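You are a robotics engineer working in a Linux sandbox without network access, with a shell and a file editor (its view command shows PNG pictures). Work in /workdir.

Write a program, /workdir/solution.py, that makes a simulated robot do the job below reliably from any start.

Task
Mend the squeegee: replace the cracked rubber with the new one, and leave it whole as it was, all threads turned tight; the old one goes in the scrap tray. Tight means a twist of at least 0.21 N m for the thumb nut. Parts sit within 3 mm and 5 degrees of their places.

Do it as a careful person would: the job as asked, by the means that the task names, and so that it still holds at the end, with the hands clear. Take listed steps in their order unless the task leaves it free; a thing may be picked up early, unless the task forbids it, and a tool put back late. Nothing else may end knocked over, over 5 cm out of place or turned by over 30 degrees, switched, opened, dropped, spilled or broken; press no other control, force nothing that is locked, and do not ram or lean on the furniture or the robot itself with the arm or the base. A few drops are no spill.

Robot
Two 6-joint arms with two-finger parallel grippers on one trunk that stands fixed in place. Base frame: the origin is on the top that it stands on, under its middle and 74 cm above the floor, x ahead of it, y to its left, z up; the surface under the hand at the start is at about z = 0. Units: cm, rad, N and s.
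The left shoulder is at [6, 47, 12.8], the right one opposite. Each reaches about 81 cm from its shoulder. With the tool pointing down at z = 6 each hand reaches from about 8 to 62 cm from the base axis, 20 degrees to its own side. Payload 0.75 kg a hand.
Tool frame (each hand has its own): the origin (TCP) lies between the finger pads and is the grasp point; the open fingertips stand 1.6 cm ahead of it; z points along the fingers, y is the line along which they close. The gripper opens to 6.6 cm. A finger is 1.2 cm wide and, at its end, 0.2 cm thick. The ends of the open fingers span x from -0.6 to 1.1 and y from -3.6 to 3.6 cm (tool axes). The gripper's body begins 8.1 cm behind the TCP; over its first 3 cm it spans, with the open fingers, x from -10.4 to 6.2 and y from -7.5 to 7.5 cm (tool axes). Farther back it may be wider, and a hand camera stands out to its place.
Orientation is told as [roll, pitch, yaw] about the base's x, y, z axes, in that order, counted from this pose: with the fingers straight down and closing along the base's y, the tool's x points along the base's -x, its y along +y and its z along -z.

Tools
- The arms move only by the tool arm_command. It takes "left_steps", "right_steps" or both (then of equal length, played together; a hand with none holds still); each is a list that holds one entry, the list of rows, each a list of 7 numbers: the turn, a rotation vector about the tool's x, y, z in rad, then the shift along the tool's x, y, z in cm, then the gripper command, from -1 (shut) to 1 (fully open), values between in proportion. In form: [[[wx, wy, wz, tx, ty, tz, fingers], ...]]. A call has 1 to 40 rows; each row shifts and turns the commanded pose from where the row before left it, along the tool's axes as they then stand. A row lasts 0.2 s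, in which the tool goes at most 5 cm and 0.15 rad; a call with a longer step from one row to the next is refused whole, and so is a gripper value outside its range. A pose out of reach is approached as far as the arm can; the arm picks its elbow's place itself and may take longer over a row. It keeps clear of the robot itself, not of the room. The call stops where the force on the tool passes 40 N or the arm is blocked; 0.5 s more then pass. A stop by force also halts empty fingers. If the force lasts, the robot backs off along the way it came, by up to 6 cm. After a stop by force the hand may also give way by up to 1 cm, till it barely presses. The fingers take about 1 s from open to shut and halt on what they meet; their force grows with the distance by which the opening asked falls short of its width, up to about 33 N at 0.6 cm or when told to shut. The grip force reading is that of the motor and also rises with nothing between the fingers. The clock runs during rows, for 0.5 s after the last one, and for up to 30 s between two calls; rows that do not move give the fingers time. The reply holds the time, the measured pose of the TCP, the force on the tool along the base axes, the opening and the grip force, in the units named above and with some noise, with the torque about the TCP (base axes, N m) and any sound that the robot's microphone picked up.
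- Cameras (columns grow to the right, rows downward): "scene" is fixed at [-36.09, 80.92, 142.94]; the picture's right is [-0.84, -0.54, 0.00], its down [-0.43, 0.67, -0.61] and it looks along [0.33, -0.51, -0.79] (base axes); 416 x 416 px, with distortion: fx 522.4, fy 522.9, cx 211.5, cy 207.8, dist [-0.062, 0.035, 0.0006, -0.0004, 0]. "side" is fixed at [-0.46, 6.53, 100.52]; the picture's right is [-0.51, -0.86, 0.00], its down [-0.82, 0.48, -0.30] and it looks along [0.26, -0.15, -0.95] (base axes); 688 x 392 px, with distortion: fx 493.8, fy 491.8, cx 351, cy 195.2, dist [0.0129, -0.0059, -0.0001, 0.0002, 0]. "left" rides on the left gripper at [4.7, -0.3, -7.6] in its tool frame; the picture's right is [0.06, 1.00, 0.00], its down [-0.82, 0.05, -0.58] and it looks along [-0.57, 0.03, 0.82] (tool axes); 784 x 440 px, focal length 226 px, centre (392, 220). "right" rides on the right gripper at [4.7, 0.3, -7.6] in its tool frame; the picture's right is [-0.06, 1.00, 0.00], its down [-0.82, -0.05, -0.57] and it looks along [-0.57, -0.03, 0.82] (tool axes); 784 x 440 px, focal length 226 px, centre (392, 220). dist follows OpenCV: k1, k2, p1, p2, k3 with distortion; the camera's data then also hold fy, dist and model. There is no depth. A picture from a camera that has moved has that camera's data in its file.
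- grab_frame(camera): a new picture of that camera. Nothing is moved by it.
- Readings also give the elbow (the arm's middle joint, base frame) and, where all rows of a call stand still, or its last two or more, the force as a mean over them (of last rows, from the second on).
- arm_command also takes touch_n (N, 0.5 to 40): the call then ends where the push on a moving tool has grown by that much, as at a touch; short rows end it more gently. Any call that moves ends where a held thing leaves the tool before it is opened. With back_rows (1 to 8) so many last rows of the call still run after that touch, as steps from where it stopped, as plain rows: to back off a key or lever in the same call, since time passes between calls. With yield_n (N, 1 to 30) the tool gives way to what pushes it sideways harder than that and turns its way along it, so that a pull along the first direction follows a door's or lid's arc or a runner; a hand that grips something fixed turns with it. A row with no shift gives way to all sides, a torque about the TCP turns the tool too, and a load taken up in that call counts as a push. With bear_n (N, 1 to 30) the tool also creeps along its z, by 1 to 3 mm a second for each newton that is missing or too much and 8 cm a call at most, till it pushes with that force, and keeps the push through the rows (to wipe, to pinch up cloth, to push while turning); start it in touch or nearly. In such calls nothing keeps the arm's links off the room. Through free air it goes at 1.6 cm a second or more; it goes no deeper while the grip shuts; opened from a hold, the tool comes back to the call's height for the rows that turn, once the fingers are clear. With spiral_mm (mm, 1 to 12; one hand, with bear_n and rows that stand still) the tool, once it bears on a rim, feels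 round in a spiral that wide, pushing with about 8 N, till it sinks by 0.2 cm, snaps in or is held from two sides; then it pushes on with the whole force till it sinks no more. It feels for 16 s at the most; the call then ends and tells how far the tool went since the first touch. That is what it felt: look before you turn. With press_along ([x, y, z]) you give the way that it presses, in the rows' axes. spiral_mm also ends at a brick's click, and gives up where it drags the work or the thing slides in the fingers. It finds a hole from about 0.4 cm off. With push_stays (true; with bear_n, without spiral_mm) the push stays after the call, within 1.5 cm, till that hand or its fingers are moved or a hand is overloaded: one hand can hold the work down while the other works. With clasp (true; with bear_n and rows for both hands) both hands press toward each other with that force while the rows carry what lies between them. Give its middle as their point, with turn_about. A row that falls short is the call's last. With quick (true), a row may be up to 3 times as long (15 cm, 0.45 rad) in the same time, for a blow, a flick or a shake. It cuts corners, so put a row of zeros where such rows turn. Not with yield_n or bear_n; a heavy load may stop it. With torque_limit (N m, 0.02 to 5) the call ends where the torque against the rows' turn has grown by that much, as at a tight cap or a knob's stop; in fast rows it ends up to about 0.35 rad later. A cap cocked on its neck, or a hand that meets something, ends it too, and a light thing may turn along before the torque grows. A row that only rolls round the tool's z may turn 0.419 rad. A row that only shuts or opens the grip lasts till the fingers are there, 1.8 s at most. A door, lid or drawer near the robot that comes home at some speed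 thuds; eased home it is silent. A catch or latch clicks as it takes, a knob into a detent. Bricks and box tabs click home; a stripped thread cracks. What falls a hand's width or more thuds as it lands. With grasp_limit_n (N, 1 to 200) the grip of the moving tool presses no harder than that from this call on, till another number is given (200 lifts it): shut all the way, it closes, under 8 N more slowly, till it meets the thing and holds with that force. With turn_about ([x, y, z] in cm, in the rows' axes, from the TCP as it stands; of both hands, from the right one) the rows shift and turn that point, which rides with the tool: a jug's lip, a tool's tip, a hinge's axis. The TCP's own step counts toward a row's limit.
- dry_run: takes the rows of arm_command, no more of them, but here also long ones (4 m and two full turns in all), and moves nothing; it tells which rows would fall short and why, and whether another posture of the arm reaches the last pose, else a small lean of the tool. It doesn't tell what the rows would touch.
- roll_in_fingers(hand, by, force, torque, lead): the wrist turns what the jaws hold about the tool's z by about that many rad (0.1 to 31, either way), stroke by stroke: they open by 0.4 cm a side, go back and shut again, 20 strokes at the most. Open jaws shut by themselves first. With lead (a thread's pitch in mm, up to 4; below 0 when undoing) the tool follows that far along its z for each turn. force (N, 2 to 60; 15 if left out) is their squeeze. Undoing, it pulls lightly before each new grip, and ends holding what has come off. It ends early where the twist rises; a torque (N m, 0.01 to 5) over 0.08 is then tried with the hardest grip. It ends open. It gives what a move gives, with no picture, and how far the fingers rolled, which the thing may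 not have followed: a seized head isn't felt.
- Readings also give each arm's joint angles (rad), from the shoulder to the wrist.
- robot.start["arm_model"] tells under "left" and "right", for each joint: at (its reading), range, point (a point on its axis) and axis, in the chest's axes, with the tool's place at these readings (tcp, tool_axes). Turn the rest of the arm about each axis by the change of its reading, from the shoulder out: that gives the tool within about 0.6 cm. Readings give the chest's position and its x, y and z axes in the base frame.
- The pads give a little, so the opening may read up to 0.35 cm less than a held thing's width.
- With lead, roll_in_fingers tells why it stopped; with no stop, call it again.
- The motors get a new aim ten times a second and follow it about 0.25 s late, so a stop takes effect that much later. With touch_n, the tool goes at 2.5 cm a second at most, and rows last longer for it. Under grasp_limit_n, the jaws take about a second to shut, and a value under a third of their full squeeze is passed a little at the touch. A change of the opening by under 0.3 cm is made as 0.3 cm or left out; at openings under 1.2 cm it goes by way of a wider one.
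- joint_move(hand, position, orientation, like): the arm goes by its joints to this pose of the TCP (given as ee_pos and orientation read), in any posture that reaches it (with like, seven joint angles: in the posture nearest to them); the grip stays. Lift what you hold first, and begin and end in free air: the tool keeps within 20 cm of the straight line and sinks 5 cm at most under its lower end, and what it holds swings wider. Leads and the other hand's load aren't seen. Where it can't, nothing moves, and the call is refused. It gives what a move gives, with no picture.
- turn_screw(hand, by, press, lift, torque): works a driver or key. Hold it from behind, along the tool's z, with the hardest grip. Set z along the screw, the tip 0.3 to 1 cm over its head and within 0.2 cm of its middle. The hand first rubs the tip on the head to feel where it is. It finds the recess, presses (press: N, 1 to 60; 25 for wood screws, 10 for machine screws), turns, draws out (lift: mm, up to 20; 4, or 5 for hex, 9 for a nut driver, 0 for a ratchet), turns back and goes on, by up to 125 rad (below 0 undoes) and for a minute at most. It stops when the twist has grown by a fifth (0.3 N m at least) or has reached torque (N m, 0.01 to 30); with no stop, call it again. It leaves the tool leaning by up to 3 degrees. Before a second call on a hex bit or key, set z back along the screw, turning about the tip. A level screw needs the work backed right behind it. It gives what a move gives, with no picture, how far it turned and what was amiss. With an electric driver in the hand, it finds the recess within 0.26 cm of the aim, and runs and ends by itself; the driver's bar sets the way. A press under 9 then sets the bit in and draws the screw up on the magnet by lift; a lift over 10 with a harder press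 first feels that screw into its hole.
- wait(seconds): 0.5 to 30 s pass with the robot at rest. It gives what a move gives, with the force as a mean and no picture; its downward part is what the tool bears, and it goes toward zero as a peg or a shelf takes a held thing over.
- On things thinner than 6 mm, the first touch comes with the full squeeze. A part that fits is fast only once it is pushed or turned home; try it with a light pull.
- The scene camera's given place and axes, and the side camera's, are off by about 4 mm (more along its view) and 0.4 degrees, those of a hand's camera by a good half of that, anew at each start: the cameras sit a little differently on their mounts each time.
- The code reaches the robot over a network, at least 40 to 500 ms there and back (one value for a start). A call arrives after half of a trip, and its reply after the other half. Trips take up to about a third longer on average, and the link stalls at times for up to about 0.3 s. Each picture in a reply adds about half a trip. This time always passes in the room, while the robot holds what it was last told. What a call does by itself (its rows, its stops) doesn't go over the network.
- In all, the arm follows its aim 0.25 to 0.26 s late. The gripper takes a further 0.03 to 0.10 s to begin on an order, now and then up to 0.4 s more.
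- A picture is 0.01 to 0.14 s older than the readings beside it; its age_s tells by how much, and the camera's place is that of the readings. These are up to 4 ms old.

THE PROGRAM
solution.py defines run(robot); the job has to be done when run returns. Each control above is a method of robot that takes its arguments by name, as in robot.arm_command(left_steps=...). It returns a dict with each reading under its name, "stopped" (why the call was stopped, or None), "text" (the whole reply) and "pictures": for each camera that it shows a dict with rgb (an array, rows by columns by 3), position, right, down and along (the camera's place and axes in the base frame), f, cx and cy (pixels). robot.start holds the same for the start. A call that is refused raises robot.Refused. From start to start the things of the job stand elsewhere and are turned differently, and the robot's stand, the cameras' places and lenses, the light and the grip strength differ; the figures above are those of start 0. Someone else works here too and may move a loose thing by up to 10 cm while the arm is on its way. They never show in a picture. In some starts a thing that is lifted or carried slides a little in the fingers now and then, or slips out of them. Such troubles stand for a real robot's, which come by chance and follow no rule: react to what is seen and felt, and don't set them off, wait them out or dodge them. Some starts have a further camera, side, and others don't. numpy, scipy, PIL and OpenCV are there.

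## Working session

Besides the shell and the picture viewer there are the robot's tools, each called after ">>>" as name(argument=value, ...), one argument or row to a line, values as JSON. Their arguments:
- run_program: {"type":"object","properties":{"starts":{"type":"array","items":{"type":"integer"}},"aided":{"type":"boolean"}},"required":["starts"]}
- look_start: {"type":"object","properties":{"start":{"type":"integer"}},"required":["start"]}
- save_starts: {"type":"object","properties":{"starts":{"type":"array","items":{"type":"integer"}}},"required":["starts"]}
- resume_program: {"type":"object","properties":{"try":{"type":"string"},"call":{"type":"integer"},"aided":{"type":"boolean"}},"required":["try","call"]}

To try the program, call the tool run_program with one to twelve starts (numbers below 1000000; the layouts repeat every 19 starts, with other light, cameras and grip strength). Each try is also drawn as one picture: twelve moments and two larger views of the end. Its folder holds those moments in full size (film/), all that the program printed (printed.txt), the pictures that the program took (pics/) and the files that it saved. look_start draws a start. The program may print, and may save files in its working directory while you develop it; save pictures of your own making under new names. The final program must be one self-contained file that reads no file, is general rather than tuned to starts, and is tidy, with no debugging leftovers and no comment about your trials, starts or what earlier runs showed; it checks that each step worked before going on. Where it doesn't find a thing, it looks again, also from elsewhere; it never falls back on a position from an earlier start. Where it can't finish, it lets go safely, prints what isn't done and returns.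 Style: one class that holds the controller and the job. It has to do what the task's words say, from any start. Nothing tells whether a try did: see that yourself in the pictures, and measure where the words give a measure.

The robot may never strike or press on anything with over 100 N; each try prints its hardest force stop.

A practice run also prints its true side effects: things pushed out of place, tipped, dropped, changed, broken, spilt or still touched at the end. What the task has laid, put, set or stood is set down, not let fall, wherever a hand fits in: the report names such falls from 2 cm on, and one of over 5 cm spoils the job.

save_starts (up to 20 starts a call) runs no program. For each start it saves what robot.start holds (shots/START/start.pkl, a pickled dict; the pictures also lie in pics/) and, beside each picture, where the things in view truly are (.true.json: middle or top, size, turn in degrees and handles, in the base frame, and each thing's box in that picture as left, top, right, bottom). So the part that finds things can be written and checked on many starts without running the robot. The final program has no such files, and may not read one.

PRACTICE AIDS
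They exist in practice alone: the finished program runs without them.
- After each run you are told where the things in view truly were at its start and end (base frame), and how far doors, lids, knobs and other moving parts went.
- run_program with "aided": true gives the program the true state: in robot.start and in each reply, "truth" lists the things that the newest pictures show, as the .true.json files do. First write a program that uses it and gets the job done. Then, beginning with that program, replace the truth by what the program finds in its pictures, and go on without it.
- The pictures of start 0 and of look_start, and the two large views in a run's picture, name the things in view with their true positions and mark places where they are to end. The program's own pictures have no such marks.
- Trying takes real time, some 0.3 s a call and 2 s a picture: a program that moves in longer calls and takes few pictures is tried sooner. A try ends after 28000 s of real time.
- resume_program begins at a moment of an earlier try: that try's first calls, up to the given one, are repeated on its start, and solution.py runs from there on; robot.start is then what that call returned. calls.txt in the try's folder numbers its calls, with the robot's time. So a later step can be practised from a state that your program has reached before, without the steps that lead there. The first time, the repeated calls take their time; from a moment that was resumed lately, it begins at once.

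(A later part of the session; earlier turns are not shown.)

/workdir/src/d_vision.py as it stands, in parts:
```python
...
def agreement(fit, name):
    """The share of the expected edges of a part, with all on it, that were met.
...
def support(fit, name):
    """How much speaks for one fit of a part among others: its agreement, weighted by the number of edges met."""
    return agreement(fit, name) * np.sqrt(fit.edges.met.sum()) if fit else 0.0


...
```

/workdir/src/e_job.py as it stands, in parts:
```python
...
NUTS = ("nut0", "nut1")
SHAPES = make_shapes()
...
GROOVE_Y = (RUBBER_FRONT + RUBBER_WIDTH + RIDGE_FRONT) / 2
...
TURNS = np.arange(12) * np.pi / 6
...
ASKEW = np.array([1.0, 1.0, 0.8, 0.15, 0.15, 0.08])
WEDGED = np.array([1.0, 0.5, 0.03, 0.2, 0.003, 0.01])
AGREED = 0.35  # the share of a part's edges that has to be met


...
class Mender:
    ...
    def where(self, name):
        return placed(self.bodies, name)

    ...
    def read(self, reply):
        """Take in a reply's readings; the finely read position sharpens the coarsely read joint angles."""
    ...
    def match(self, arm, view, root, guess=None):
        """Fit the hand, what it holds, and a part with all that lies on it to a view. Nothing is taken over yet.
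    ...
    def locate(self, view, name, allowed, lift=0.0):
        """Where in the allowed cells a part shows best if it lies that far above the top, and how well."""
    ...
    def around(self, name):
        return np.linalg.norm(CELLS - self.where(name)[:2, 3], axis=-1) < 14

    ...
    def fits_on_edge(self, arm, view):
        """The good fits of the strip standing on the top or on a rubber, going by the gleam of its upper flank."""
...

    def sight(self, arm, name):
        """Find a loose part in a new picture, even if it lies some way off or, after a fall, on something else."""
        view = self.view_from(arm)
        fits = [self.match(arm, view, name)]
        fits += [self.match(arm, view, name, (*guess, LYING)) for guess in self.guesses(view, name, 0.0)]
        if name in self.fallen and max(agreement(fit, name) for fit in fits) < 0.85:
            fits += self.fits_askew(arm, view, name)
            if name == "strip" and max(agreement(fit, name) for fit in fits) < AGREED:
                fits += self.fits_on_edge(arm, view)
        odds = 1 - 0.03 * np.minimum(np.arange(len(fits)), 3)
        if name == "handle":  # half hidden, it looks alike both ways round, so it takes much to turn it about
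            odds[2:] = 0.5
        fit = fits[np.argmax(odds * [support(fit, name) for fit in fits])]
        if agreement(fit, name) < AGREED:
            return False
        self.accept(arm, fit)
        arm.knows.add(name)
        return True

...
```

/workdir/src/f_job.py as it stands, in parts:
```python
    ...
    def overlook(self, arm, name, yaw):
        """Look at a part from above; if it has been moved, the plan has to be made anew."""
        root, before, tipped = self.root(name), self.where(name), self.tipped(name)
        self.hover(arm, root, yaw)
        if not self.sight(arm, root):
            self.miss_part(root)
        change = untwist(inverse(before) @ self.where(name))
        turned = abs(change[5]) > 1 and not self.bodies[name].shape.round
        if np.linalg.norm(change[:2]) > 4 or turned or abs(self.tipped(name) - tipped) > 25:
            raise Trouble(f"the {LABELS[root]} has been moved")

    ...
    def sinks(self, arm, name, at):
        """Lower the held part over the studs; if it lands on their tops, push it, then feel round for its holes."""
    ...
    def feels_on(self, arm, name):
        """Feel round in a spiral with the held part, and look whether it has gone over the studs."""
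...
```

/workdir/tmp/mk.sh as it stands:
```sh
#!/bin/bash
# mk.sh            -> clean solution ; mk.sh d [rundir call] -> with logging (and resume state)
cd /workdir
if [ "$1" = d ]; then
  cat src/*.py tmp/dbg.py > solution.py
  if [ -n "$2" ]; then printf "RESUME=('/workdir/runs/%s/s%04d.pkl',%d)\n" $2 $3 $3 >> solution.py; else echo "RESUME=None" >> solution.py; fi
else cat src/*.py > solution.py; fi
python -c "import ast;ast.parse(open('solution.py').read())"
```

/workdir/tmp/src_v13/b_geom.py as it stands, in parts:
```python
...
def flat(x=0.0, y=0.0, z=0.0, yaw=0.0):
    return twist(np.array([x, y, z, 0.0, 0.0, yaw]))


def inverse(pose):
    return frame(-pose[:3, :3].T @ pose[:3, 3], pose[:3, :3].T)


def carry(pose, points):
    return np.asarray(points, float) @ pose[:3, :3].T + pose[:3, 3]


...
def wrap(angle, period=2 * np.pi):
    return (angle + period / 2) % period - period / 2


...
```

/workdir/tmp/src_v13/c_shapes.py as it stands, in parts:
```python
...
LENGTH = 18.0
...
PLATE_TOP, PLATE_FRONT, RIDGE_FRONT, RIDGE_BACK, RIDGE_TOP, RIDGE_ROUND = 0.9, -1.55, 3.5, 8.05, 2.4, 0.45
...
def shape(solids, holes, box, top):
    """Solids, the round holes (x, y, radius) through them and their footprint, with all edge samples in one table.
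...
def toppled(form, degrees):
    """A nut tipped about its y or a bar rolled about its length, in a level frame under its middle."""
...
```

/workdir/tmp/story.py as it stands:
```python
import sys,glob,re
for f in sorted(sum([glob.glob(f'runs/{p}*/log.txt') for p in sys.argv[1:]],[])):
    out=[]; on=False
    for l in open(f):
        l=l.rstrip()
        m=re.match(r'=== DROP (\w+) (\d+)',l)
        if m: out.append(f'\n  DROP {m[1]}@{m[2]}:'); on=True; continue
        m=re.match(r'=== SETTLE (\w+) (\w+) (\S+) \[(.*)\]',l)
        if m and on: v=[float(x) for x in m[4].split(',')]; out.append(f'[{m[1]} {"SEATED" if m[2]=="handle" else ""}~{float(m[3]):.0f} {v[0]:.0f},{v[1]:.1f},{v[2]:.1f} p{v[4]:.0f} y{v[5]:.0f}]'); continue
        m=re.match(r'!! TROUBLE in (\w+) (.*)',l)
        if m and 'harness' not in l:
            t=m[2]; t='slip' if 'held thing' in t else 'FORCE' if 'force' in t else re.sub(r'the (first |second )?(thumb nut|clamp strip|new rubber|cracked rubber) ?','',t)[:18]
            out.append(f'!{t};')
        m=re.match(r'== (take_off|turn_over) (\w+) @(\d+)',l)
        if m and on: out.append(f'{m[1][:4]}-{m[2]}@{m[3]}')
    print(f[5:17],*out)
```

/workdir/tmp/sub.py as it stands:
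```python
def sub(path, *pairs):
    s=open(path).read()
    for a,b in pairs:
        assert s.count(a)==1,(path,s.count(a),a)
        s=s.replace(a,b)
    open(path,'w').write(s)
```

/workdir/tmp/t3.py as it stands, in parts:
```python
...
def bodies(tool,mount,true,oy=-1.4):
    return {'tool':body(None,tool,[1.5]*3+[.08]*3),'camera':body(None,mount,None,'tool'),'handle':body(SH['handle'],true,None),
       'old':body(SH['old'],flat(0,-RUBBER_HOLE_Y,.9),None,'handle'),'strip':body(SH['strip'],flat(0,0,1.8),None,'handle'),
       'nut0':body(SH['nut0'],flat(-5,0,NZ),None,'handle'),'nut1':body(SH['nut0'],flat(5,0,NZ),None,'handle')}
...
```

```bash
cd /workdir; cp -r src tmp/src_v14; cat > tmp/e.py <<'E'
exec(open('tmp/sub.py').read())
sub('src/e_job.py',
('''WEDGED = np.array([1.0, 0.5, 0.03, 0.2, 0.003, 0.01])
''','''WEDGED = np.array([1.0, 0.5, 0.03, 0.2, 0.003, 0.01])
ON_RIM = np.array([0.25, 1.0, 0.1, 0.001, 0.1, 0.08])
'''),
('''    def sight(self, arm, name):
''','''    def fits_in_groove(self, arm, view, nut):
        """The fair fits of a nut that stands on its rim in the groove before the ridge, which half hides it."""
        handle, (guess, score) = self.where("handle"), self.locate(view, nut, self.around(nut), 1.5)
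        x, y, _ = carry(inverse(handle), guess[:3, 3])
        if score < 0.15 or abs(x) > LENGTH / 2 or abs(y - GROOVE_Y) > 2.5:
            return []
        poses = [handle @ flat(x + dx, GROOVE_Y, PLATE_TOP, turn) for dx in (0, -0.5, 0.5) for turn in TURNS[3::6]]
        fits = [self.match(arm, view, nut, (toppled(SHAPES[nut], 90), pose, ON_RIM)) for pose in poses]
        return [fit for fit in fits if agreement(fit, nut) > 0.4]

    def sight(self, arm, name):
'''),
('''            if name == "strip" and max(agreement(fit, name) for fit in fits) < AGREED:
                fits += self.fits_on_edge(arm, view)
''','''            best = max(agreement(fit, name) for fit in fits)
            if name == "strip" and best < AGREED:
                fits += self.fits_on_edge(arm, view)
            if name in NUTS and best < 0.8:
                fits = self.fits_in_groove(arm, view, name) or fits
'''))
sub('src/f_job.py',
('''        turned = abs(change[5]) > 1 and not self.bodies[name].shape.round
''','''        turned = abs(wrap(change[5], np.pi if tipped else 2 * np.pi)) > 1 and not self.bodies[name].shape.round
'''))
E
python tmp/e.py; cat tmp/lib.py | head -40; cat tmp/mkdrop3.sh; tmp/lg.sh 061_start229 596 612 | cut -c1-200
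```

```text
import glob,pickle,sys,json,time
for _f in sorted(glob.glob('/workdir/src/*.py')): pass
exec(compile(''.join(open(_f).read() for _f in sorted(glob.glob('/workdir/src/*.py'))+['/workdir/tmp/dbg.py']),'all','exec'))
sys.path.insert(0,'/workdir/tmp')
from mont import mont
def log(*a): print(*a)
def reading(r,h): return frame(r[h+'_ee_pos'],Rotation.from_euler('xyz',r[h+'_orientation']).as_matrix()@POINTING_DOWN)
def restore(run,n):
    name,pic,state=pickle.load(open(f'/workdir/runs/{run}/v{int(n):04d}.pkl','rb'))
    pic['rgb']=cv2.imdecode(pic['rgb'],1)
    s=restore_state(Mender,state); arm=s.arms[name]
    v=make_view(pic,s.where(name)@arm.mount); mask_fingers(v,arm.mount,arm.gap)
    return s,arm,v
def report(fit):
    if fit is None: print('none'); return
    for n in fit.parts:
        if (fit.edges.owner==n).any(): print('   ',n,fit.bodies[n].parent,tally(fit,n),short(fit.bodies[n].pose))
def truths(st):
    T={}
    for f in glob.glob(f'/workdir/shots/{st}/pics/*.true.json'):
        for t in json.load(open(f))['things']: T[t['name']]=t
    return T
#!/bin/bash
cd /workdir; tmp/mk.sh d $2 $3; cat tmp/drop3.py >> solution.py; echo "SEED,DROPS=0,dict($1)" >> solution.py
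sed -i 's/print(f"Trouble: {trouble}.")/pass/; s/tried.count(self.steps_left()\[0\]) < 10/tried.count(self.steps_left()[0]) < 25/' solution.py
#596 grab left
   fit nut0  {'nut0': '0/0+71/73'} tool [ 0.01 -0.    0.02  0.   -0.   -0.  ]
       nut0 None [17.3, 17.77, -0.0, 0.0, -0.0, 80.15]
#597 t=984.5 l 3  pos [16.87, 17.82, 2.19] q6 -0.012 F [0.2, -1.9, 0.1] Tz 0.0 gap 2.67 32.1   
#598 t=987.5 l 12  pos [16.88, 17.68, 7.76] q6 -0.012 F [0.8, -3.7, 0.4] Tz -0.02 gap 2.67 32.7   
     to [17.34 17.71  7.56] miss [-1.3  0.7 -2.6] mm [  0. -10.  -2.]
#599 grab left
   fit left  {'nut0': '0/0+42/51'} tool [ 0.  0.  0.  0. -0. -0.]
       nut0 left [0.07, 0.02, 2.25, -179.97, -0.42, 180.0]
== peek left nut0 handle .. @599
#600 grab left
#601 t=989.6 l 5  pos [16.89, 17.77, 8.54] q6 -0.014 F [-0.5, -2.4, -0.6] Tz -0.03 gap 2.67 33.1   
     to [17.46 17.62  8.7 ] miss [0.7 0.7 0.9] mm [ 1.  2. -0.]
#602 t=991.6 l 7  pos [20.72, 11.32, 8.95] q6 -0.271 F [0.6, -1.5, -0.1] Tz -0.05 gap 2.67 32.9   
     to [21.27 11.3   9.05] miss [-0.4 -0.   0.6] mm [1. 5. 1.]
#603 grab left
   fit left  {'nut0': '0/0+38/50'} tool [ 0.  0.  0. -0.  0. -0.]
       nut0 left [0.08, 0.03, 2.22, -179.96, -0.63, 180.0]
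== sight left handle @603
#604 grab left
   fit handle  {'handle': '16/16+69/73', 'new': '16/16+33/33', 'strip': '89/90+24/29', 'nut0': '0/0+39/50'} tool [ 0.01  0.    0.01 -0.    0.    0.  ]
   fit handle guess0 {'handle': '16/16+68/73', 'new': '16/16+33/33', 'strip': '89/90+24/29', 'nut0': '0/0+39/50'} tool [ 0.    0.02  0.01 -0.    0.    0.  ]
   fit handle guess0 {'handle': '13/16+47/88', 'new': '16/43+3/26', 'strip': '0/66+5/30', 'nut0': '0/0+39/51'} tool [-0.    0.01 -0.    0.   -0.   -0.  ]
       handle None [22.39, 4.44, -0.01, -0.22, 0.04, -80.78]
       new handle [-0.12, -1.36, 0.9, -0.01, -0.03, 0.21]
       strip handle [0.04, 0.1, 1.81, -0.01, -0.02, -0.09]
       nut0 left [0.08, 0.02, 2.23, -179.87, -0.62, 180.0] on handle [-7.01, -0.02, 6.76, 0.18, 0.54, -0.13]
   -> True
#605 t=994.5 l 5  pos [21.81, 8.71, 8.6] q6 -0.244 F [0.9, -2.0, 1.1] Tz -0.02 gap 2.67 32.7   
     to [22.29  8.8   8.7 ] miss [-1.5  0.2  0.8] mm [ 0.  1. -0.]
#606 t=996.1 l 5  pos [21.82, 8.76, 8.31] q6 -0.246 F [-0.8, -0.1, -0.3] Tz 0.04 gap 2.67 32.9   
     to [22.29  8.8   8.29] miss [-1.   0.3 -0.5] mm [ 1. -3. -0.]
=== DROP nut0 606 [0.62, 0.58, 3.46, 0.0, 0.0, 1.57]
#607 t=997.5 l 3  pos [21.81, 8.76, 8.31] q6 -0.248 F [0.0, -1.0, -0.4] Tz 0.03 gap 3.78 0.1   
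#608 t=999.1 l 3  pos [21.86, 8.8, 8.33] q6 -0.248 F [-2.1, 4.7, -2.0] Tz 0.02 gap 1.08 0.1   
== lose nut0 @608
!! TROUBLE in deliver harness drop
== recover @608
== find nut0 @608
#609 t=1000.9 l 3  pos [21.82, 8.77, 8.35] q6 -0.248 F [-2.7, 3.2, -1.4] Tz 0.0 gap 6.59 0.2   
#610 t=1005.0 l 17  pos [17.02, 8.26, 8.22] q6 1.445 F [0.8, -1.9, -2.1] Tz -0.01 gap 6.59 0.1   
     to [17.47  7.88  8.7 ] miss [-1.2  2.4  4.4] mm [-13.  -1.   4.]
== sight left nut0 @610
#611 grab left
   fit nut0  {'nut0': '0/0+8/78'} tool [-0.02 -0.02  0.    0.    0.    0.  ]
   fit nut0 guess0 {'nut0': '0/0+36/78'} tool [-0.04  0.   -0.   -0.    0.   -0.  ]
   fit nut0 guess0 {'nut0': '0/0+50/78'} tool [-0.03 -0.02  0.   -0.    0.   -0.  ]
   fit nut0 guess0 {'nut0': '0/0+51/78'} tool [ 0.01  0.03 -0.   -0.    0.   -0.  ]
   fit nut0 guess90 {'nut0': '0/0+56/78'} tool [ 0.01  0.   -0.01  0.   -0.    0.  ]
   fit nut0 guess0 {'nut0': '0/0+43/78'} tool [ 0.04  0.03 -0.01 -0.   -0.    0.  ]
   fit nut0 guess0 {'nut0': '0/0+33/76'} tool [-0.01 -0.01 -0.    0.   -0.    0.  ]
   fit nut0 guess90 {'nut0': '0/0+56/78'} tool [ 0.01  0.   -0.    0.   -0.   -0.  ]
       nut0~90 None [25.57, 5.89, 0.53, -0.79, -14.6, -169.21]
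   -> True
=== SETTLE nut0 None 90 [-0.92, 3.38, 0.55, -0.75, -14.39, -88.45]
== turn_over nut0 @611
== take_off nut0 @611
== push_clear nut0 @611
== plan nut0 .. @611
   -> left 0.19 cost 12.6 0.0 True
== approach left nut0 0.1883313959326931 .. @611
#612 t=1010.5 l 3  pos [17.04, 8.16, 8.31] q6 1.454 F [0.3, 1.8, -2.4] Tz 0.0 gap 3.89 0.0   
```

```bash
cd /workdir; cat > tmp/e.py <<'E'
exec(open('tmp/sub.py').read())
sub('src/e_job.py',
('''        """The fair fits of a nut that stands on its rim in the groove before the ridge, which half hides it."""
        handle, (guess, score) = self.where("handle"), self.locate(view, nut, self.around(nut), 1.5)
        x, y, _ = carry(inverse(handle), guess[:3, 3])
        if score < 0.15 or abs(x) > LENGTH / 2 or abs(y - GROOVE_Y) > 2.5:
            return []
        poses = [handle @ flat(x + dx, GROOVE_Y, PLATE_TOP, turn) for dx in (0, -0.5, 0.5) for turn in TURNS[3::6]]
        fits = [self.match(arm, view, nut, (toppled(SHAPES[nut], 90), pose, ON_RIM)) for pose in poses]
        return [fit for fit in fits if agreement(fit, nut) > 0.4]
''','''        """Fits of a nut that stands on its rim in the groove before the ridge, if it shows near there."""
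        handle, (guess, score) = self.where("handle"), self.locate(view, nut, self.around(nut), 1.5)
        x, y, _ = carry(inverse(handle), guess[:3, 3]) if score > 0.15 else np.full(3, np.inf)
        if abs(x) > LENGTH / 2 or abs(y - GROOVE_Y) > 2.5:
            return []
        poses = [handle @ flat(x + dx, GROOVE_Y, PLATE_TOP, way * np.pi / 2) for dx in (0, -0.5, 0.5) for way in (1, -1)]
        return [self.match(arm, view, nut, (toppled(SHAPES[nut], 90), pose, ON_RIM)) for pose in poses]
'''),
('''            best = max(agreement(fit, name) for fit in fits)
            if name == "strip" and best < AGREED:
                fits += self.fits_on_edge(arm, view)
            if name in NUTS and best < 0.8:
                fits = self.fits_in_groove(arm, view, name) or fits
''','''            best = max(fits, key=lambda fit: support(fit, name))
            if name == "strip" and max(agreement(fit, name) for fit in fits) < AGREED:
                fits += self.fits_on_edge(arm, view)
            if name in NUTS and agreement(best, name) < 0.8:  # the groove hides much of a nut, so less is asked there
                fits = [fit for fit in self.fits_in_groove(arm, view, name)
                        if support(fit, name) > 0.65 * support(best, name)] or fits
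'''))
E
python tmp/e.py; awk 'length>120' src/*.py; cat tmp/drop3.py | head -50; ls runs/061_start229/s06[01]*.pkl
```

```text
        poses = [handle @ flat(x + dx, GROOVE_Y, PLATE_TOP, way * np.pi / 2) for dx in (0, -0.5, 0.5) for way in (1, -1)]

class Dropper(Debug):
    def slip_on(s,arm,name):
        if not hasattr(s,'rng'): s.rng=np.random.default_rng(int(abs(s.robot.start['left_ee_pos'][0]*1000+s.robot.start['right_ee_pos'][1]*77))+SEED); s.left=dict(DROPS)
        r=s.rng
        if s.left.get(name,0)<=0: return super().slip_on(arm,name)
        s.left[name]-=1
        goal=s.goals(name)[s.easiest_goal(arm,name)]
        s.peek(arm,name,'handle',goal); goal=s.goals(name)[s.easiest_goal(arm,name)]
        size=r.choice([.15,.35,.7])
        at=raised(goal,r.uniform(4.7,6.8)-goal[2,3])@flat(r.normal()*size,r.normal()*size,0,r.normal()*size/8)
        end=s.tool_for(name,at)
        s.travel(arm,end); s.reach(arm,end,.2)
        log('=== DROP',name,s.robot.n,short(inverse(goal)@at))
        s.set_gap(arm,arm.gap+1.1); s.rise(arm); s.set_gap(arm,1.1); s.lose(name)
        raise Trouble('harness drop')
    def settle(s,name):
        super().settle(name); log('=== SETTLE',name,s.on(name),s.tipped(name),short(inverse(s.where('handle'))@s.where(name)))
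        if s.on(name)=='handle' and getattr(s,'left',{}).get(name,0)>0 and name not in NUTS: s.take_off(name)
    def run(s):
        global_tried=0
        super().run()
def run(robot):
    if RESUME: restore_state(Dropper,open(RESUME[0],'rb').read(),Spy(robot,RESUME[1])).run()
    else: Dropper(Spy(robot)).run()
runs/061_start229/s0608.pkl
runs/061_start229/s0611.pkl
runs/061_start229/s0614.pkl
runs/061_start229/s0617.pkl
```

```bash
cd /workdir; cat > tmp/e.py <<'E'
exec(open('tmp/sub.py').read())
sub('src/e_job.py',
('''        poses = [handle @ flat(x + dx, GROOVE_Y, PLATE_TOP, way * np.pi / 2) for dx in (0, -0.5, 0.5) for way in (1, -1)]
''','''        poses = [handle @ flat(x + shift, GROOVE_Y, PLATE_TOP, turn)
                 for shift in (0, -0.5, 0.5) for turn in (np.pi / 2, -np.pi / 2)]
'''))
E
python tmp/e.py; awk 'length>120' src/*.py; tmp/mk.sh d 061_start229 608; tail -1 solution.py; ls runs/061_start229/s08[89]*.pkl runs/061_start229/s094*.pkl runs/061_start230/s05[36]*.pkl
```

```text
RESUME=('/workdir/runs/061_start229/s0608.pkl',608)
runs/061_start229/s0886.pkl
runs/061_start229/s0890.pkl
runs/061_start229/s0896.pkl
runs/061_start229/s0897.pkl
runs/061_start229/s0943.pkl
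runs/061_start229/s0945.pkl
runs/061_start229/s0949.pkl
runs/061_start230/s0534.pkl
runs/061_start230/s0538.pkl
runs/061_start230/s0560.pkl
runs/061_start230/s0562.pkl
runs/061_start230/s0565.pkl
runs/061_start230/s0568.pkl
```

>>> resume_program(
  try="061_start229",
  call=608,
)

```text
start 229: the program ran to its end; ended at 1755 s after 484 calls; force stops 0; side effects: none; picture: runs/064_start229/film.png
truly, at the start (base frame, cm): squeegee handle middle [25.0, 4.3, 2.2], turned -81.0 degrees; new rubber middle [34.4, -32.1, 0.5], turned 105.0 degrees; clamp strip middle [21.8, 3.8, 2.2], turned -81.0 degrees; thumb nut middle [21.0, 8.8, 3.3], turned -81.0 degrees; thumb nut middle [22.5, -1.1, 3.3], turned -81.0 degrees; cracked rubber middle [20.4, 3.6, 1.4], turned -81.0 degrees; scrap top [28.9, 31.5, 0.4], turned -96.0 degrees; scrap tray middle [28.9, 31.5, 1.3], turned -96.0 degrees; squeegee leaflet middle [58.5, 7.9, 13.3], turned -78.0 degrees
truly, at the end (base frame, cm): squeegee handle middle [25.8, 3.3, 2.2], turned -97.0 degrees; new rubber middle [21.2, 4.0, 1.3], turned 83.0 degrees; clamp strip middle [22.6, 3.7, 2.2], turned -97.0 degrees; thumb nut middle [23.2, 8.7, 3.3], turned 23.0 degrees; thumb nut middle [21.9, -1.2, 3.3], turned -172.0 degrees; cracked rubber middle [28.8, 31.3, 0.9], turned -96.0 degrees; scrap top [28.9, 31.5, 0.4], turned -96.0 degrees; scrap tray middle [28.9, 31.5, 1.3], turned -96.0 degrees
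Trouble: the left arm was stopped (stopped in row 5 (left hand): the held thing left the tool; the commanded pose is now the measured one).
The squeegee is mended.
```

```bash
cd /workdir; python tmp/story.py 064 | cut -c1-200; grep -n "^==\|^!!" runs/064_start229/log.txt | grep -v "sight\|plan\|peek" | head -70 | cut -c1-140
```

```text
064_start229 !slip;
5:== find nut0 @611
25:== turn_over nut0 @614
26:== take_off nut0 @614
27:== push_clear nut0 @614
30:== approach left nut0 0.1666895960076915 .. @614
69:== tipping_spot left @625
73:== set_down left nut0 .. @627
94:== approach left nut0 1.8538321106072935 .. @637
124:== set_down left nut0 .. @648
151:== deliver nut0 @659
152:== push_clear nut0 @659
155:== approach left nut0 1.826328659895961 .. @659
183:== slip_on left nut0 @670
231:== sinks left nut0 .. @685
247:== feels_on left nut0 @689
269:== screw_down nut0 @696
270:== stroke_range nut0 @696
272:== approach left nut0 1.6881319051669235 @696
411:== nip_up left 2.85 @763
434:== deliver nut1 @783
435:== push_clear nut1 @783
438:== approach left nut1 1.138857655556266 .. @783
468:== slip_on left nut1 @795
473:== recover @797
474:== lose nut1 @797
476:== find nut1 @798
487:== turn_over nut1 @801
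488:== take_off nut1 @801
489:== push_clear nut1 @801
492:== approach left nut1 3.772932855376899 .. @801
523:== tipping_spot left @813
527:== set_down left nut1 .. @815
551:== approach left nut1 1.8477328197762066 .. @827
583:== set_down left nut1 .. @839
602:== approach left nut1 1.8473798458123918 .. @848
634:== set_down left nut1 .. @860
661:== deliver nut1 @871
662:== push_clear nut1 @871
665:== approach left nut1 1.8250734974512368 .. @871
693:== slip_on left nut1 @882
740:== sinks left nut1 .. @895
758:== feels_on left nut1 @899
847:== sinks left nut1 .. @925
879:== screw_down nut1 @934
880:== stroke_range nut1 @934
882:== approach left nut1 1.623296877474395 @934
1030:== nip_up left 2.85 @1000
1073:== nip_up left 2.85 @1029
1087:== screw_down nut0 @1040
1088:== stroke_range nut0 @1040
1090:== approach left nut0 1.7118146100481777 @1040
1130:== nip_up left 2.85 @1050
1141:== screw_down nut1 @1058
1142:== stroke_range nut1 @1058
1144:== approach left nut1 1.6347154576974068 @1058
1187:== nip_up left 2.85 @1068
1202:== inspect handle @1080
1245:== inspect tray @1087
```

```bash
cd /workdir; sed -n 200,268p runs/064_start229/log.txt | cut -c1-190; echo ......; sed -n 722,790p runs/064_start229/log.txt | cut -c1-190
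```

```text
       strip handle [0.08, 0.03, 1.81, 0.03, -0.06, -0.17]
       nut0 left [-0.08, 0.01, 2.1, 179.93, -0.79, -180.0] on handle [-5.35, -1.67, 5.81, 1.34, -1.01, 89.96]
   -> True
#676 t=1108.5 l 5  pos [21.25, 9.63, 8.54] q6 1.339 F [0.9, -4.4, 2.4] Tz 0.0 gap 2.48 32.9   
     to [21.33  9.32  8.7 ] miss [-1.9  0.1  1.3] mm [ -7. -21.   1.]
#677 t=1110.2 l 5  pos [21.27, 9.84, 6.64] q6 1.332 F [0.4, -0.6, -1.1] Tz -0.06 gap 2.48 33.0   
     to [21.33  9.32  7.22] miss [-2.2  2.2  5.6] mm [-18.  -9.  -0.]
#678 t=1112.0 l 5  pos [21.27, 9.71, 6.71] q6 1.328 F [0.4, -2.6, -2.4] Tz 0.01 gap 2.48 33.2   
     to [21.33  9.32  7.22] miss [-2.   1.   4.9] mm [-13.  -7.   1.]
#679 t=1113.7 l 5  pos [21.11, 9.55, 6.88] q6 1.325 F [3.9, -8.4, 0.3] Tz 0.04 gap 2.48 33.0   
     to [21.33  9.32  7.22] miss [-0.1 -0.3  3.2] mm [-10.  -5.   7.]
#680 grab left
   fit handle  {'handle': '19/19+16/23', 'new': '7/7+25/25', 'strip': '83/91+21/32', 'nut0': '0/0+46/49'} tool [-0.01  0.    0.05 -0.   -0.   -0.  ]
       handle None [22.19, 4.42, -0.01, -0.22, 0.03, -81.05]
       new handle [-0.07, -1.38, 0.9, -0.01, 0.04, -0.04]
       strip handle [0.07, 0.06, 1.81, 0.06, -0.08, -0.04]
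       nut0 left [-0.11, 0.01, 2.12, 179.85, -0.02, -180.0] on handle [-5.0, 0.06, 4.77, 0.57, -1.07, 89.72]
#681 t=1115.6 l 5  pos [21.15, 9.68, 6.58] q6 1.314 F [-1.6, 2.5, -4.3] Tz 0.02 gap 2.48 33.3   
     to [21.33  9.33  6.74] miss [-0.9  1.1  1.6] mm [-3. -6.  0.]
#682 t=1117.2 l 5  pos [21.05, 9.63, 6.62] q6 1.309 F [1.2, -3.6, -0.8] Tz 0.01 gap 2.48 32.9   
     to [21.33  9.33  6.74] miss [0.2 0.8 1.3] mm [-3.  1.  2.]
#683 t=1118.8 l 5  pos [21.19, 9.57, 6.77] q6 1.318 F [2.2, -5.5, -0.1] Tz -0.05 gap 2.48 32.9   
     to [21.33  9.33  6.74] miss [-1.1 -0.  -0.2] mm [-2. -5. -5.]
#684 t=1120.4 l 5  pos [21.13, 9.55, 6.78] q6 1.311 F [0.6, -2.1, -1.1] Tz -0.05 gap 2.48 33.0   
     to [21.33  9.33  6.74] miss [-0.4 -0.1 -0.3] mm [ 2. -3.  0.]
#685 grab left
   fit handle  {'handle': '18/19+18/23', 'new': '7/7+25/25', 'strip': '83/90+20/28', 'nut0': '0/0+40/48'} tool [ 0.   -0.02  0.03 -0.   -0.    0.  ]
       handle None [22.19, 4.43, -0.0, -0.22, 0.03, -81.08]
       new handle [-0.07, -1.39, 0.9, 0.0, 0.05, -0.01]
       strip handle [0.07, 0.05, 1.81, 0.06, -0.09, -0.06]
       nut0 left [-0.09, 0.01, 2.11, 179.92, -0.29, -180.0] on handle [-4.96, 0.02, 4.65, -0.09, 0.09, 89.98]
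== sinks left nut0 .. @685
#686 t=1123.0 l 8  pos [21.3, 9.52, 6.42] q6 1.316 F [1.9, -2.1, 6.7] Tz -0.06 gap 2.48 33.0   
     to [21.34  9.34  5.88] miss [-1.9 -1.  -5.3] mm [ 4. -7. -0.]
#687 grab left
   fit handle  {'handle': '18/19+18/23', 'new': '6/6+25/25', 'strip': '85/91+20/28', 'nut0': '0/0+44/48'} tool [-0.    0.    0.01  0.   -0.    0.  ]
       handle None [22.2, 4.41, -0.0, -0.22, 0.03, -81.04]
       new handle [-0.08, -1.39, 0.9, -0.0, 0.07, -0.03]
       strip handle [0.06, 0.05, 1.81, 0.05, -0.07, -0.06]
       nut0 left [-0.1, 0.01, 2.11, 179.91, 0.15, -180.0] on handle [-4.93, 0.21, 4.31, -0.23, -0.88, 89.94]
#688 t=1124.6 l 3  pos [21.36, 9.4, 6.38] q6 1.314 F [-1.6, 2.2, 23.0] Tz -0.01 gap 2.51 33.2   
#689 grab left
   fit handle  {'handle': '17/18+20/24', 'new': '6/6+25/25', 'strip': '86/90+23/32', 'nut0': '0/0+48/49'} tool [-0.  0.  0.  0. -0.  0.]
       handle None [22.21, 4.38, -0.0, -0.23, 0.03, -81.06]
       new handle [-0.08, -1.38, 0.9, 0.01, 0.08, -0.01]
       strip handle [0.06, 0.05, 1.81, 0.06, -0.07, -0.04]
       nut0 left [-0.1, 0.01, 2.1, -179.96, -0.53, 180.0] on handle [-4.81, 0.24, 4.28, -0.73, -0.32, 89.85]
== feels_on left nut0 @689
#690 t=1131.9 l 3 {'bear_n': 4, 'spiral_mm': 4} pos [20.78, 9.85, 5.43] q6 1.333 F [-0.8, 2.2, 1.8] Tz -0.01 gap 2.48 33.0 STOP stopped in row 3 (left hand): it sank and bears again, or is h
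#691 grab left
   fit handle  {'handle': '18/19+14/19', 'new': '6/6+25/25', 'strip': '79/84+16/27', 'nut0': '0/0+42/48'} tool [0.01 0.   0.02 0.   0.   0.  ]
       handle None [21.88, 4.71, -0.01, -0.23, 0.04, -80.55]
       new handle [-0.05, -1.38, 0.89, 0.02, 0.08, -0.1]
       strip handle [0.05, 0.05, 1.82, 0.05, -0.06, -0.14]
       nut0 left [-0.07, 0.0, 2.07, -179.95, -1.12, 180.0] on handle [-4.95, 0.02, 3.36, -0.4, -0.12, 89.33]
   -> True
   -> True
#692 t=1133.8 l 5  pos [20.77, 9.84, 5.42] q6 1.335 F [-0.6, 4.5, 1.7] Tz -0.03 gap 2.48 33.3   
     to [20.99  9.59  5.34] miss [ 0.1 -0.1 -0.8] mm [ 0.  0. -2.]
#693 t=1134.8 l 2  pos [20.78, 9.84, 5.43] q6 1.335 F [-0.4, 1.8, -0.1] Tz -0.03 gap 2.48 33.2   
#694 t=1136.2 l 3  pos [20.74, 9.83, 5.43] q6 1.335 F [-1.0, 1.0, 0.1] Tz 0.0 gap 3.89 0.1   
#695 t=1138.2 l 7  pos [20.42, 10.03, 8.41] q6 1.318 F [-3.1, 6.1, -3.6] Tz 0.03 gap 3.89 0.0   
     to [20.9   9.59  8.7 ] miss [1.7 2.5 3.2] mm [-10.   4.   5.]
#696 grab left
   fit handle  {'handle': '23/24+31/34', 'new': '9/9+25/25', 'strip': '88/93+21/28', 'nut0': '0/0+74/77'} tool [-0.   -0.01 -0.    0.   -0.    0.  ]
       handle None [21.89, 4.66, -0.01, -0.23, 0.04, -80.57]
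       new handle [-0.09, -1.38, 0.9, -0.01, 0.04, -0.08]
       strip handle [0.05, 0.06, 1.81, 0.07, -0.06, -0.05]
       nut0 handle [-5.0, 0.0, 3.38, 0.0, 0.0, -0.0]
......
#892 grab left
   fit handle  {'handle': '19/19+21/23', 'new': '7/7+25/25', 'strip': '68/72+9/16', 'nut0': '0/0+70/72', 'nut1': '0/0+42/47'} tool [ 0.01  0.03  0.09 -0.    0.   -0.  ]
       handle None [21.19, 4.77, 0.0, -0.32, -0.02, -84.44]
       new handle [-0.06, -1.39, 0.9, 0.01, 0.04, 0.08]
       strip handle [0.06, 0.04, 1.81, 0.05, -0.01, -0.12]
       nut0 handle [-5.0, 0.0, 2.58, 0.01, -0.01, -0.0]
       nut1 left [0.06, 0.02, 2.23, -180.0, -0.36, 180.0] on handle [4.97, -0.02, 4.88, 0.02, -0.38, 90.03]
#893 t=1468.9 l 5  pos [21.5, 0.19, 6.92] q6 1.323 F [1.4, -3.0, -0.7] Tz 0.05 gap 2.48 33.0   
     to [21.75 -0.23  6.85] miss [-0.2  1.4  0. ] mm [-3. -4. -0.]
#894 t=1470.5 l 5  pos [21.49, 0.1, 6.94] q6 1.323 F [0.1, 0.8, -1.4] Tz 0.04 gap 2.48 33.0   
     to [21.75 -0.23  6.85] miss [-0.   0.5 -0.1] mm [-5. -2. -1.]
#895 grab left
   fit handle  {'handle': '19/19+22/23', 'new': '7/7+25/25', 'strip': '67/71+8/16', 'nut0': '0/0+71/72', 'nut1': '0/0+45/47'} tool [-0.01  0.    0.   -0.    0.   -0.  ]
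       handle None [21.18, 4.77, 0.0, -0.32, -0.02, -84.49]
       new handle [-0.06, -1.38, 0.9, -0.0, 0.05, 0.14]
       strip handle [0.05, 0.05, 1.81, 0.04, -0.01, -0.07]
       nut0 handle [-5.0, 0.0, 2.59, 0.01, -0.01, -0.0]
       nut1 left [0.11, 0.01, 2.17, -179.92, -1.21, 180.0] on handle [4.96, -0.03, 4.71, 0.4, 0.71, 90.07]
== sinks left nut1 .. @895
#896 t=1473.1 l 8  pos [21.91, 0.04, 6.52] q6 1.337 F [3.1, -7.3, 7.9] Tz -0.08 gap 2.48 33.1   
     to [21.75 -0.2   5.94] miss [-4.2 -0.9 -5.5] mm [  4. -13.  -7.]
#897 grab left
   fit handle  {'handle': '18/18+22/24', 'new': '5/5+25/25', 'strip': '71/76+14/23', 'nut0': '0/0+72/72', 'nut1': '0/0+40/47'} tool [ 0.01 -0.   -0.02  0.    0.   -0.  ]
       handle None [21.19, 4.77, 0.0, -0.32, -0.02, -84.48]
       new handle [-0.06, -1.38, 0.9, 0.01, 0.04, 0.15]
       strip handle [0.05, 0.05, 1.81, 0.06, 0.04, -0.0]
       nut0 handle [-5.0, 0.0, 2.58, 0.01, -0.01, -0.0]
       nut1 left [0.04, 0.02, 2.24, -179.9, -0.07, 180.0] on handle [5.09, 0.47, 4.28, -0.23, -1.83, 90.37]
#898 t=1474.6 l 3  pos [21.96, -0.18, 6.55] q6 1.337 F [-0.3, -1.4, 19.0] Tz -0.07 gap 2.48 32.2   
#899 grab left
   fit handle  {'handle': '18/18+21/23', 'new': '6/6+25/25', 'strip': '73/77+19/25', 'nut0': '0/0+72/72', 'nut1': '0/0+34/47'} tool [ 0. -0.  0.  0.  0. -0.]
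       handle None [21.18, 4.75, 0.0, -0.31, -0.01, -84.49]
       new handle [-0.05, -1.39, 0.9, -0.01, 0.04, 0.12]
       strip handle [0.08, 0.05, 1.81, 0.07, 0.05, -0.05]
       nut0 handle [-5.0, 0.0, 2.58, 0.0, -0.02, -0.0]
       nut1 left [0.05, 0.02, 2.25, -179.86, -0.27, 180.0] on handle [5.34, 0.51, 4.29, -1.17, -1.89, 90.3]
== feels_on left nut1 @899
#900 t=1486.2 l 3 {'bear_n': 4, 'spiral_mm': 4} pos [20.92, -0.02, 6.49] q6 1.374 F [3.2, -8.4, 13.5] Tz -0.01 gap 2.48 33.6   ['the left tool went since the first touch: [-1.04, 0.12, -0.04
#901 grab left
   fit handle  {'handle': '20/20+17/18', 'new': '53/53+24/24', 'strip': '61/66+7/14', 'nut0': '0/0+65/67', 'nut1': '0/0+41/47'} tool [ 0.04  0.    0.01  0.    0.   -0.  ]
       handle None [21.12, 4.77, -0.0, -0.31, -0.01, -84.47]
       new handle [-0.05, -1.37, 0.91, 0.0, 0.05, 0.19]
       strip handle [0.06, 0.04, 1.8, 0.03, -0.03, 0.02]
       nut0 handle [-5.0, -0.0, 2.58, 0.0, -0.01, 0.0]
       nut1 left [0.06, 0.02, 2.22, -179.94, -0.27, 180.0] on handle [5.1, -0.49, 4.26, -0.63, -2.39, 90.83]
   -> False
   -> False
== peek left nut1 handle .. @901
#902 grab left
#903 t=1488.6 l 6  pos [20.38, 0.16, 7.61] q6 1.337 F [-0.4, 1.7, 0.4] Tz 0.05 gap 2.48 33.3   
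     to [21.04 -0.34  8.7 ] miss [ 4.   2.5 11.5] mm [-12.  13.  11.]
#904 t=1490.2 l 5  pos [19.62, -0.05, 8.49] q6 1.365 F [-0.8, 3.0, -3.4] Tz 0.01 gap 2.48 33.4   
     to [19.69 -0.41  9.04] miss [-1.8  0.3  6. ] mm [-10.  -3.  -6.]
#905 grab left
   fit left  {'nut1': '0/0+43/47'} tool [ 0.  0.  0. -0.  0.  0.]
       nut1 left [0.03, 0.03, 2.23, -179.79, -0.1, 180.0]
== sight left handle @905
#906 grab left
   fit handle  {'handle': '22/22+16/19', 'new': '60/60+25/25', 'strip': '43/49+5/12', 'nut0': '0/0+52/53', 'nut1': '0/0+42/47'} tool [ 0.01  0.01 -0.01 -0.   -0.   -0.  ]
   fit handle guess0 {'handle': '22/22+17/19', 'new': '60/60+25/25', 'strip': '43/49+6/12', 'nut0': '0/0+51/52', 'nut1': '0/0+42/47'} tool [-0.04 -0.02 -0.01  0.   -0.   -0.  ]
   fit handle guess0 {'handle': '57/60+11/58', 'new': '23/30+0/3', 'strip': '0/10+0/0', 'nut0': '0/0+1/71', 'nut1': '0/0+42/47'} tool [-0.01 -0.    0.11 -0.    0.   -0.  ]
       handle None [21.14, 4.76, -0.0, -0.31, -0.01, -84.45]
       new handle [-0.05, -1.37, 0.91, -0.0, 0.05, 0.15]
       strip handle [0.04, 0.04, 1.8, -0.01, -0.02, 0.02]
       nut0 handle [-5.0, -0.0, 2.58, 0.0, -0.01, 0.0]
       nut1 left [0.05, 0.03, 2.23, -179.92, -0.63, 180.0] on handle [4.92, -1.86, 6.21, 0.59, 0.17, 90.34]
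   -> True
#907 t=1493.0 l 5  pos [21.42, -0.03, 8.43] q6 1.325 F [1.6, -2.0, -0.9] Tz 0.01 gap 2.48 33.0   
     to [21.68 -0.24  8.7 ] miss [ 0.3 -0.8  3.1] mm [-10.   2.   0.]
```

```bash
cd /workdir; for r in 053 057 058 059; do echo $r $(cat runs/${r}_*/log.txt 2>/dev/null | grep -c "^== sinks.*nut") $(cat runs/${r}_*/log.txt 2>/dev/null| grep -c "^== feels_on.*nut") $(cat runs/${r}_*/log.txt 2>/dev/null | grep -c "^== feels_on"); done
```

```text
053 0 0 0
057 25 0 0
058 24 0 0
059 23 3 6
```

```bash
cd /workdir; tmp/mk.sh d; tail -1 solution.py
```

```text
RESUME=None
```

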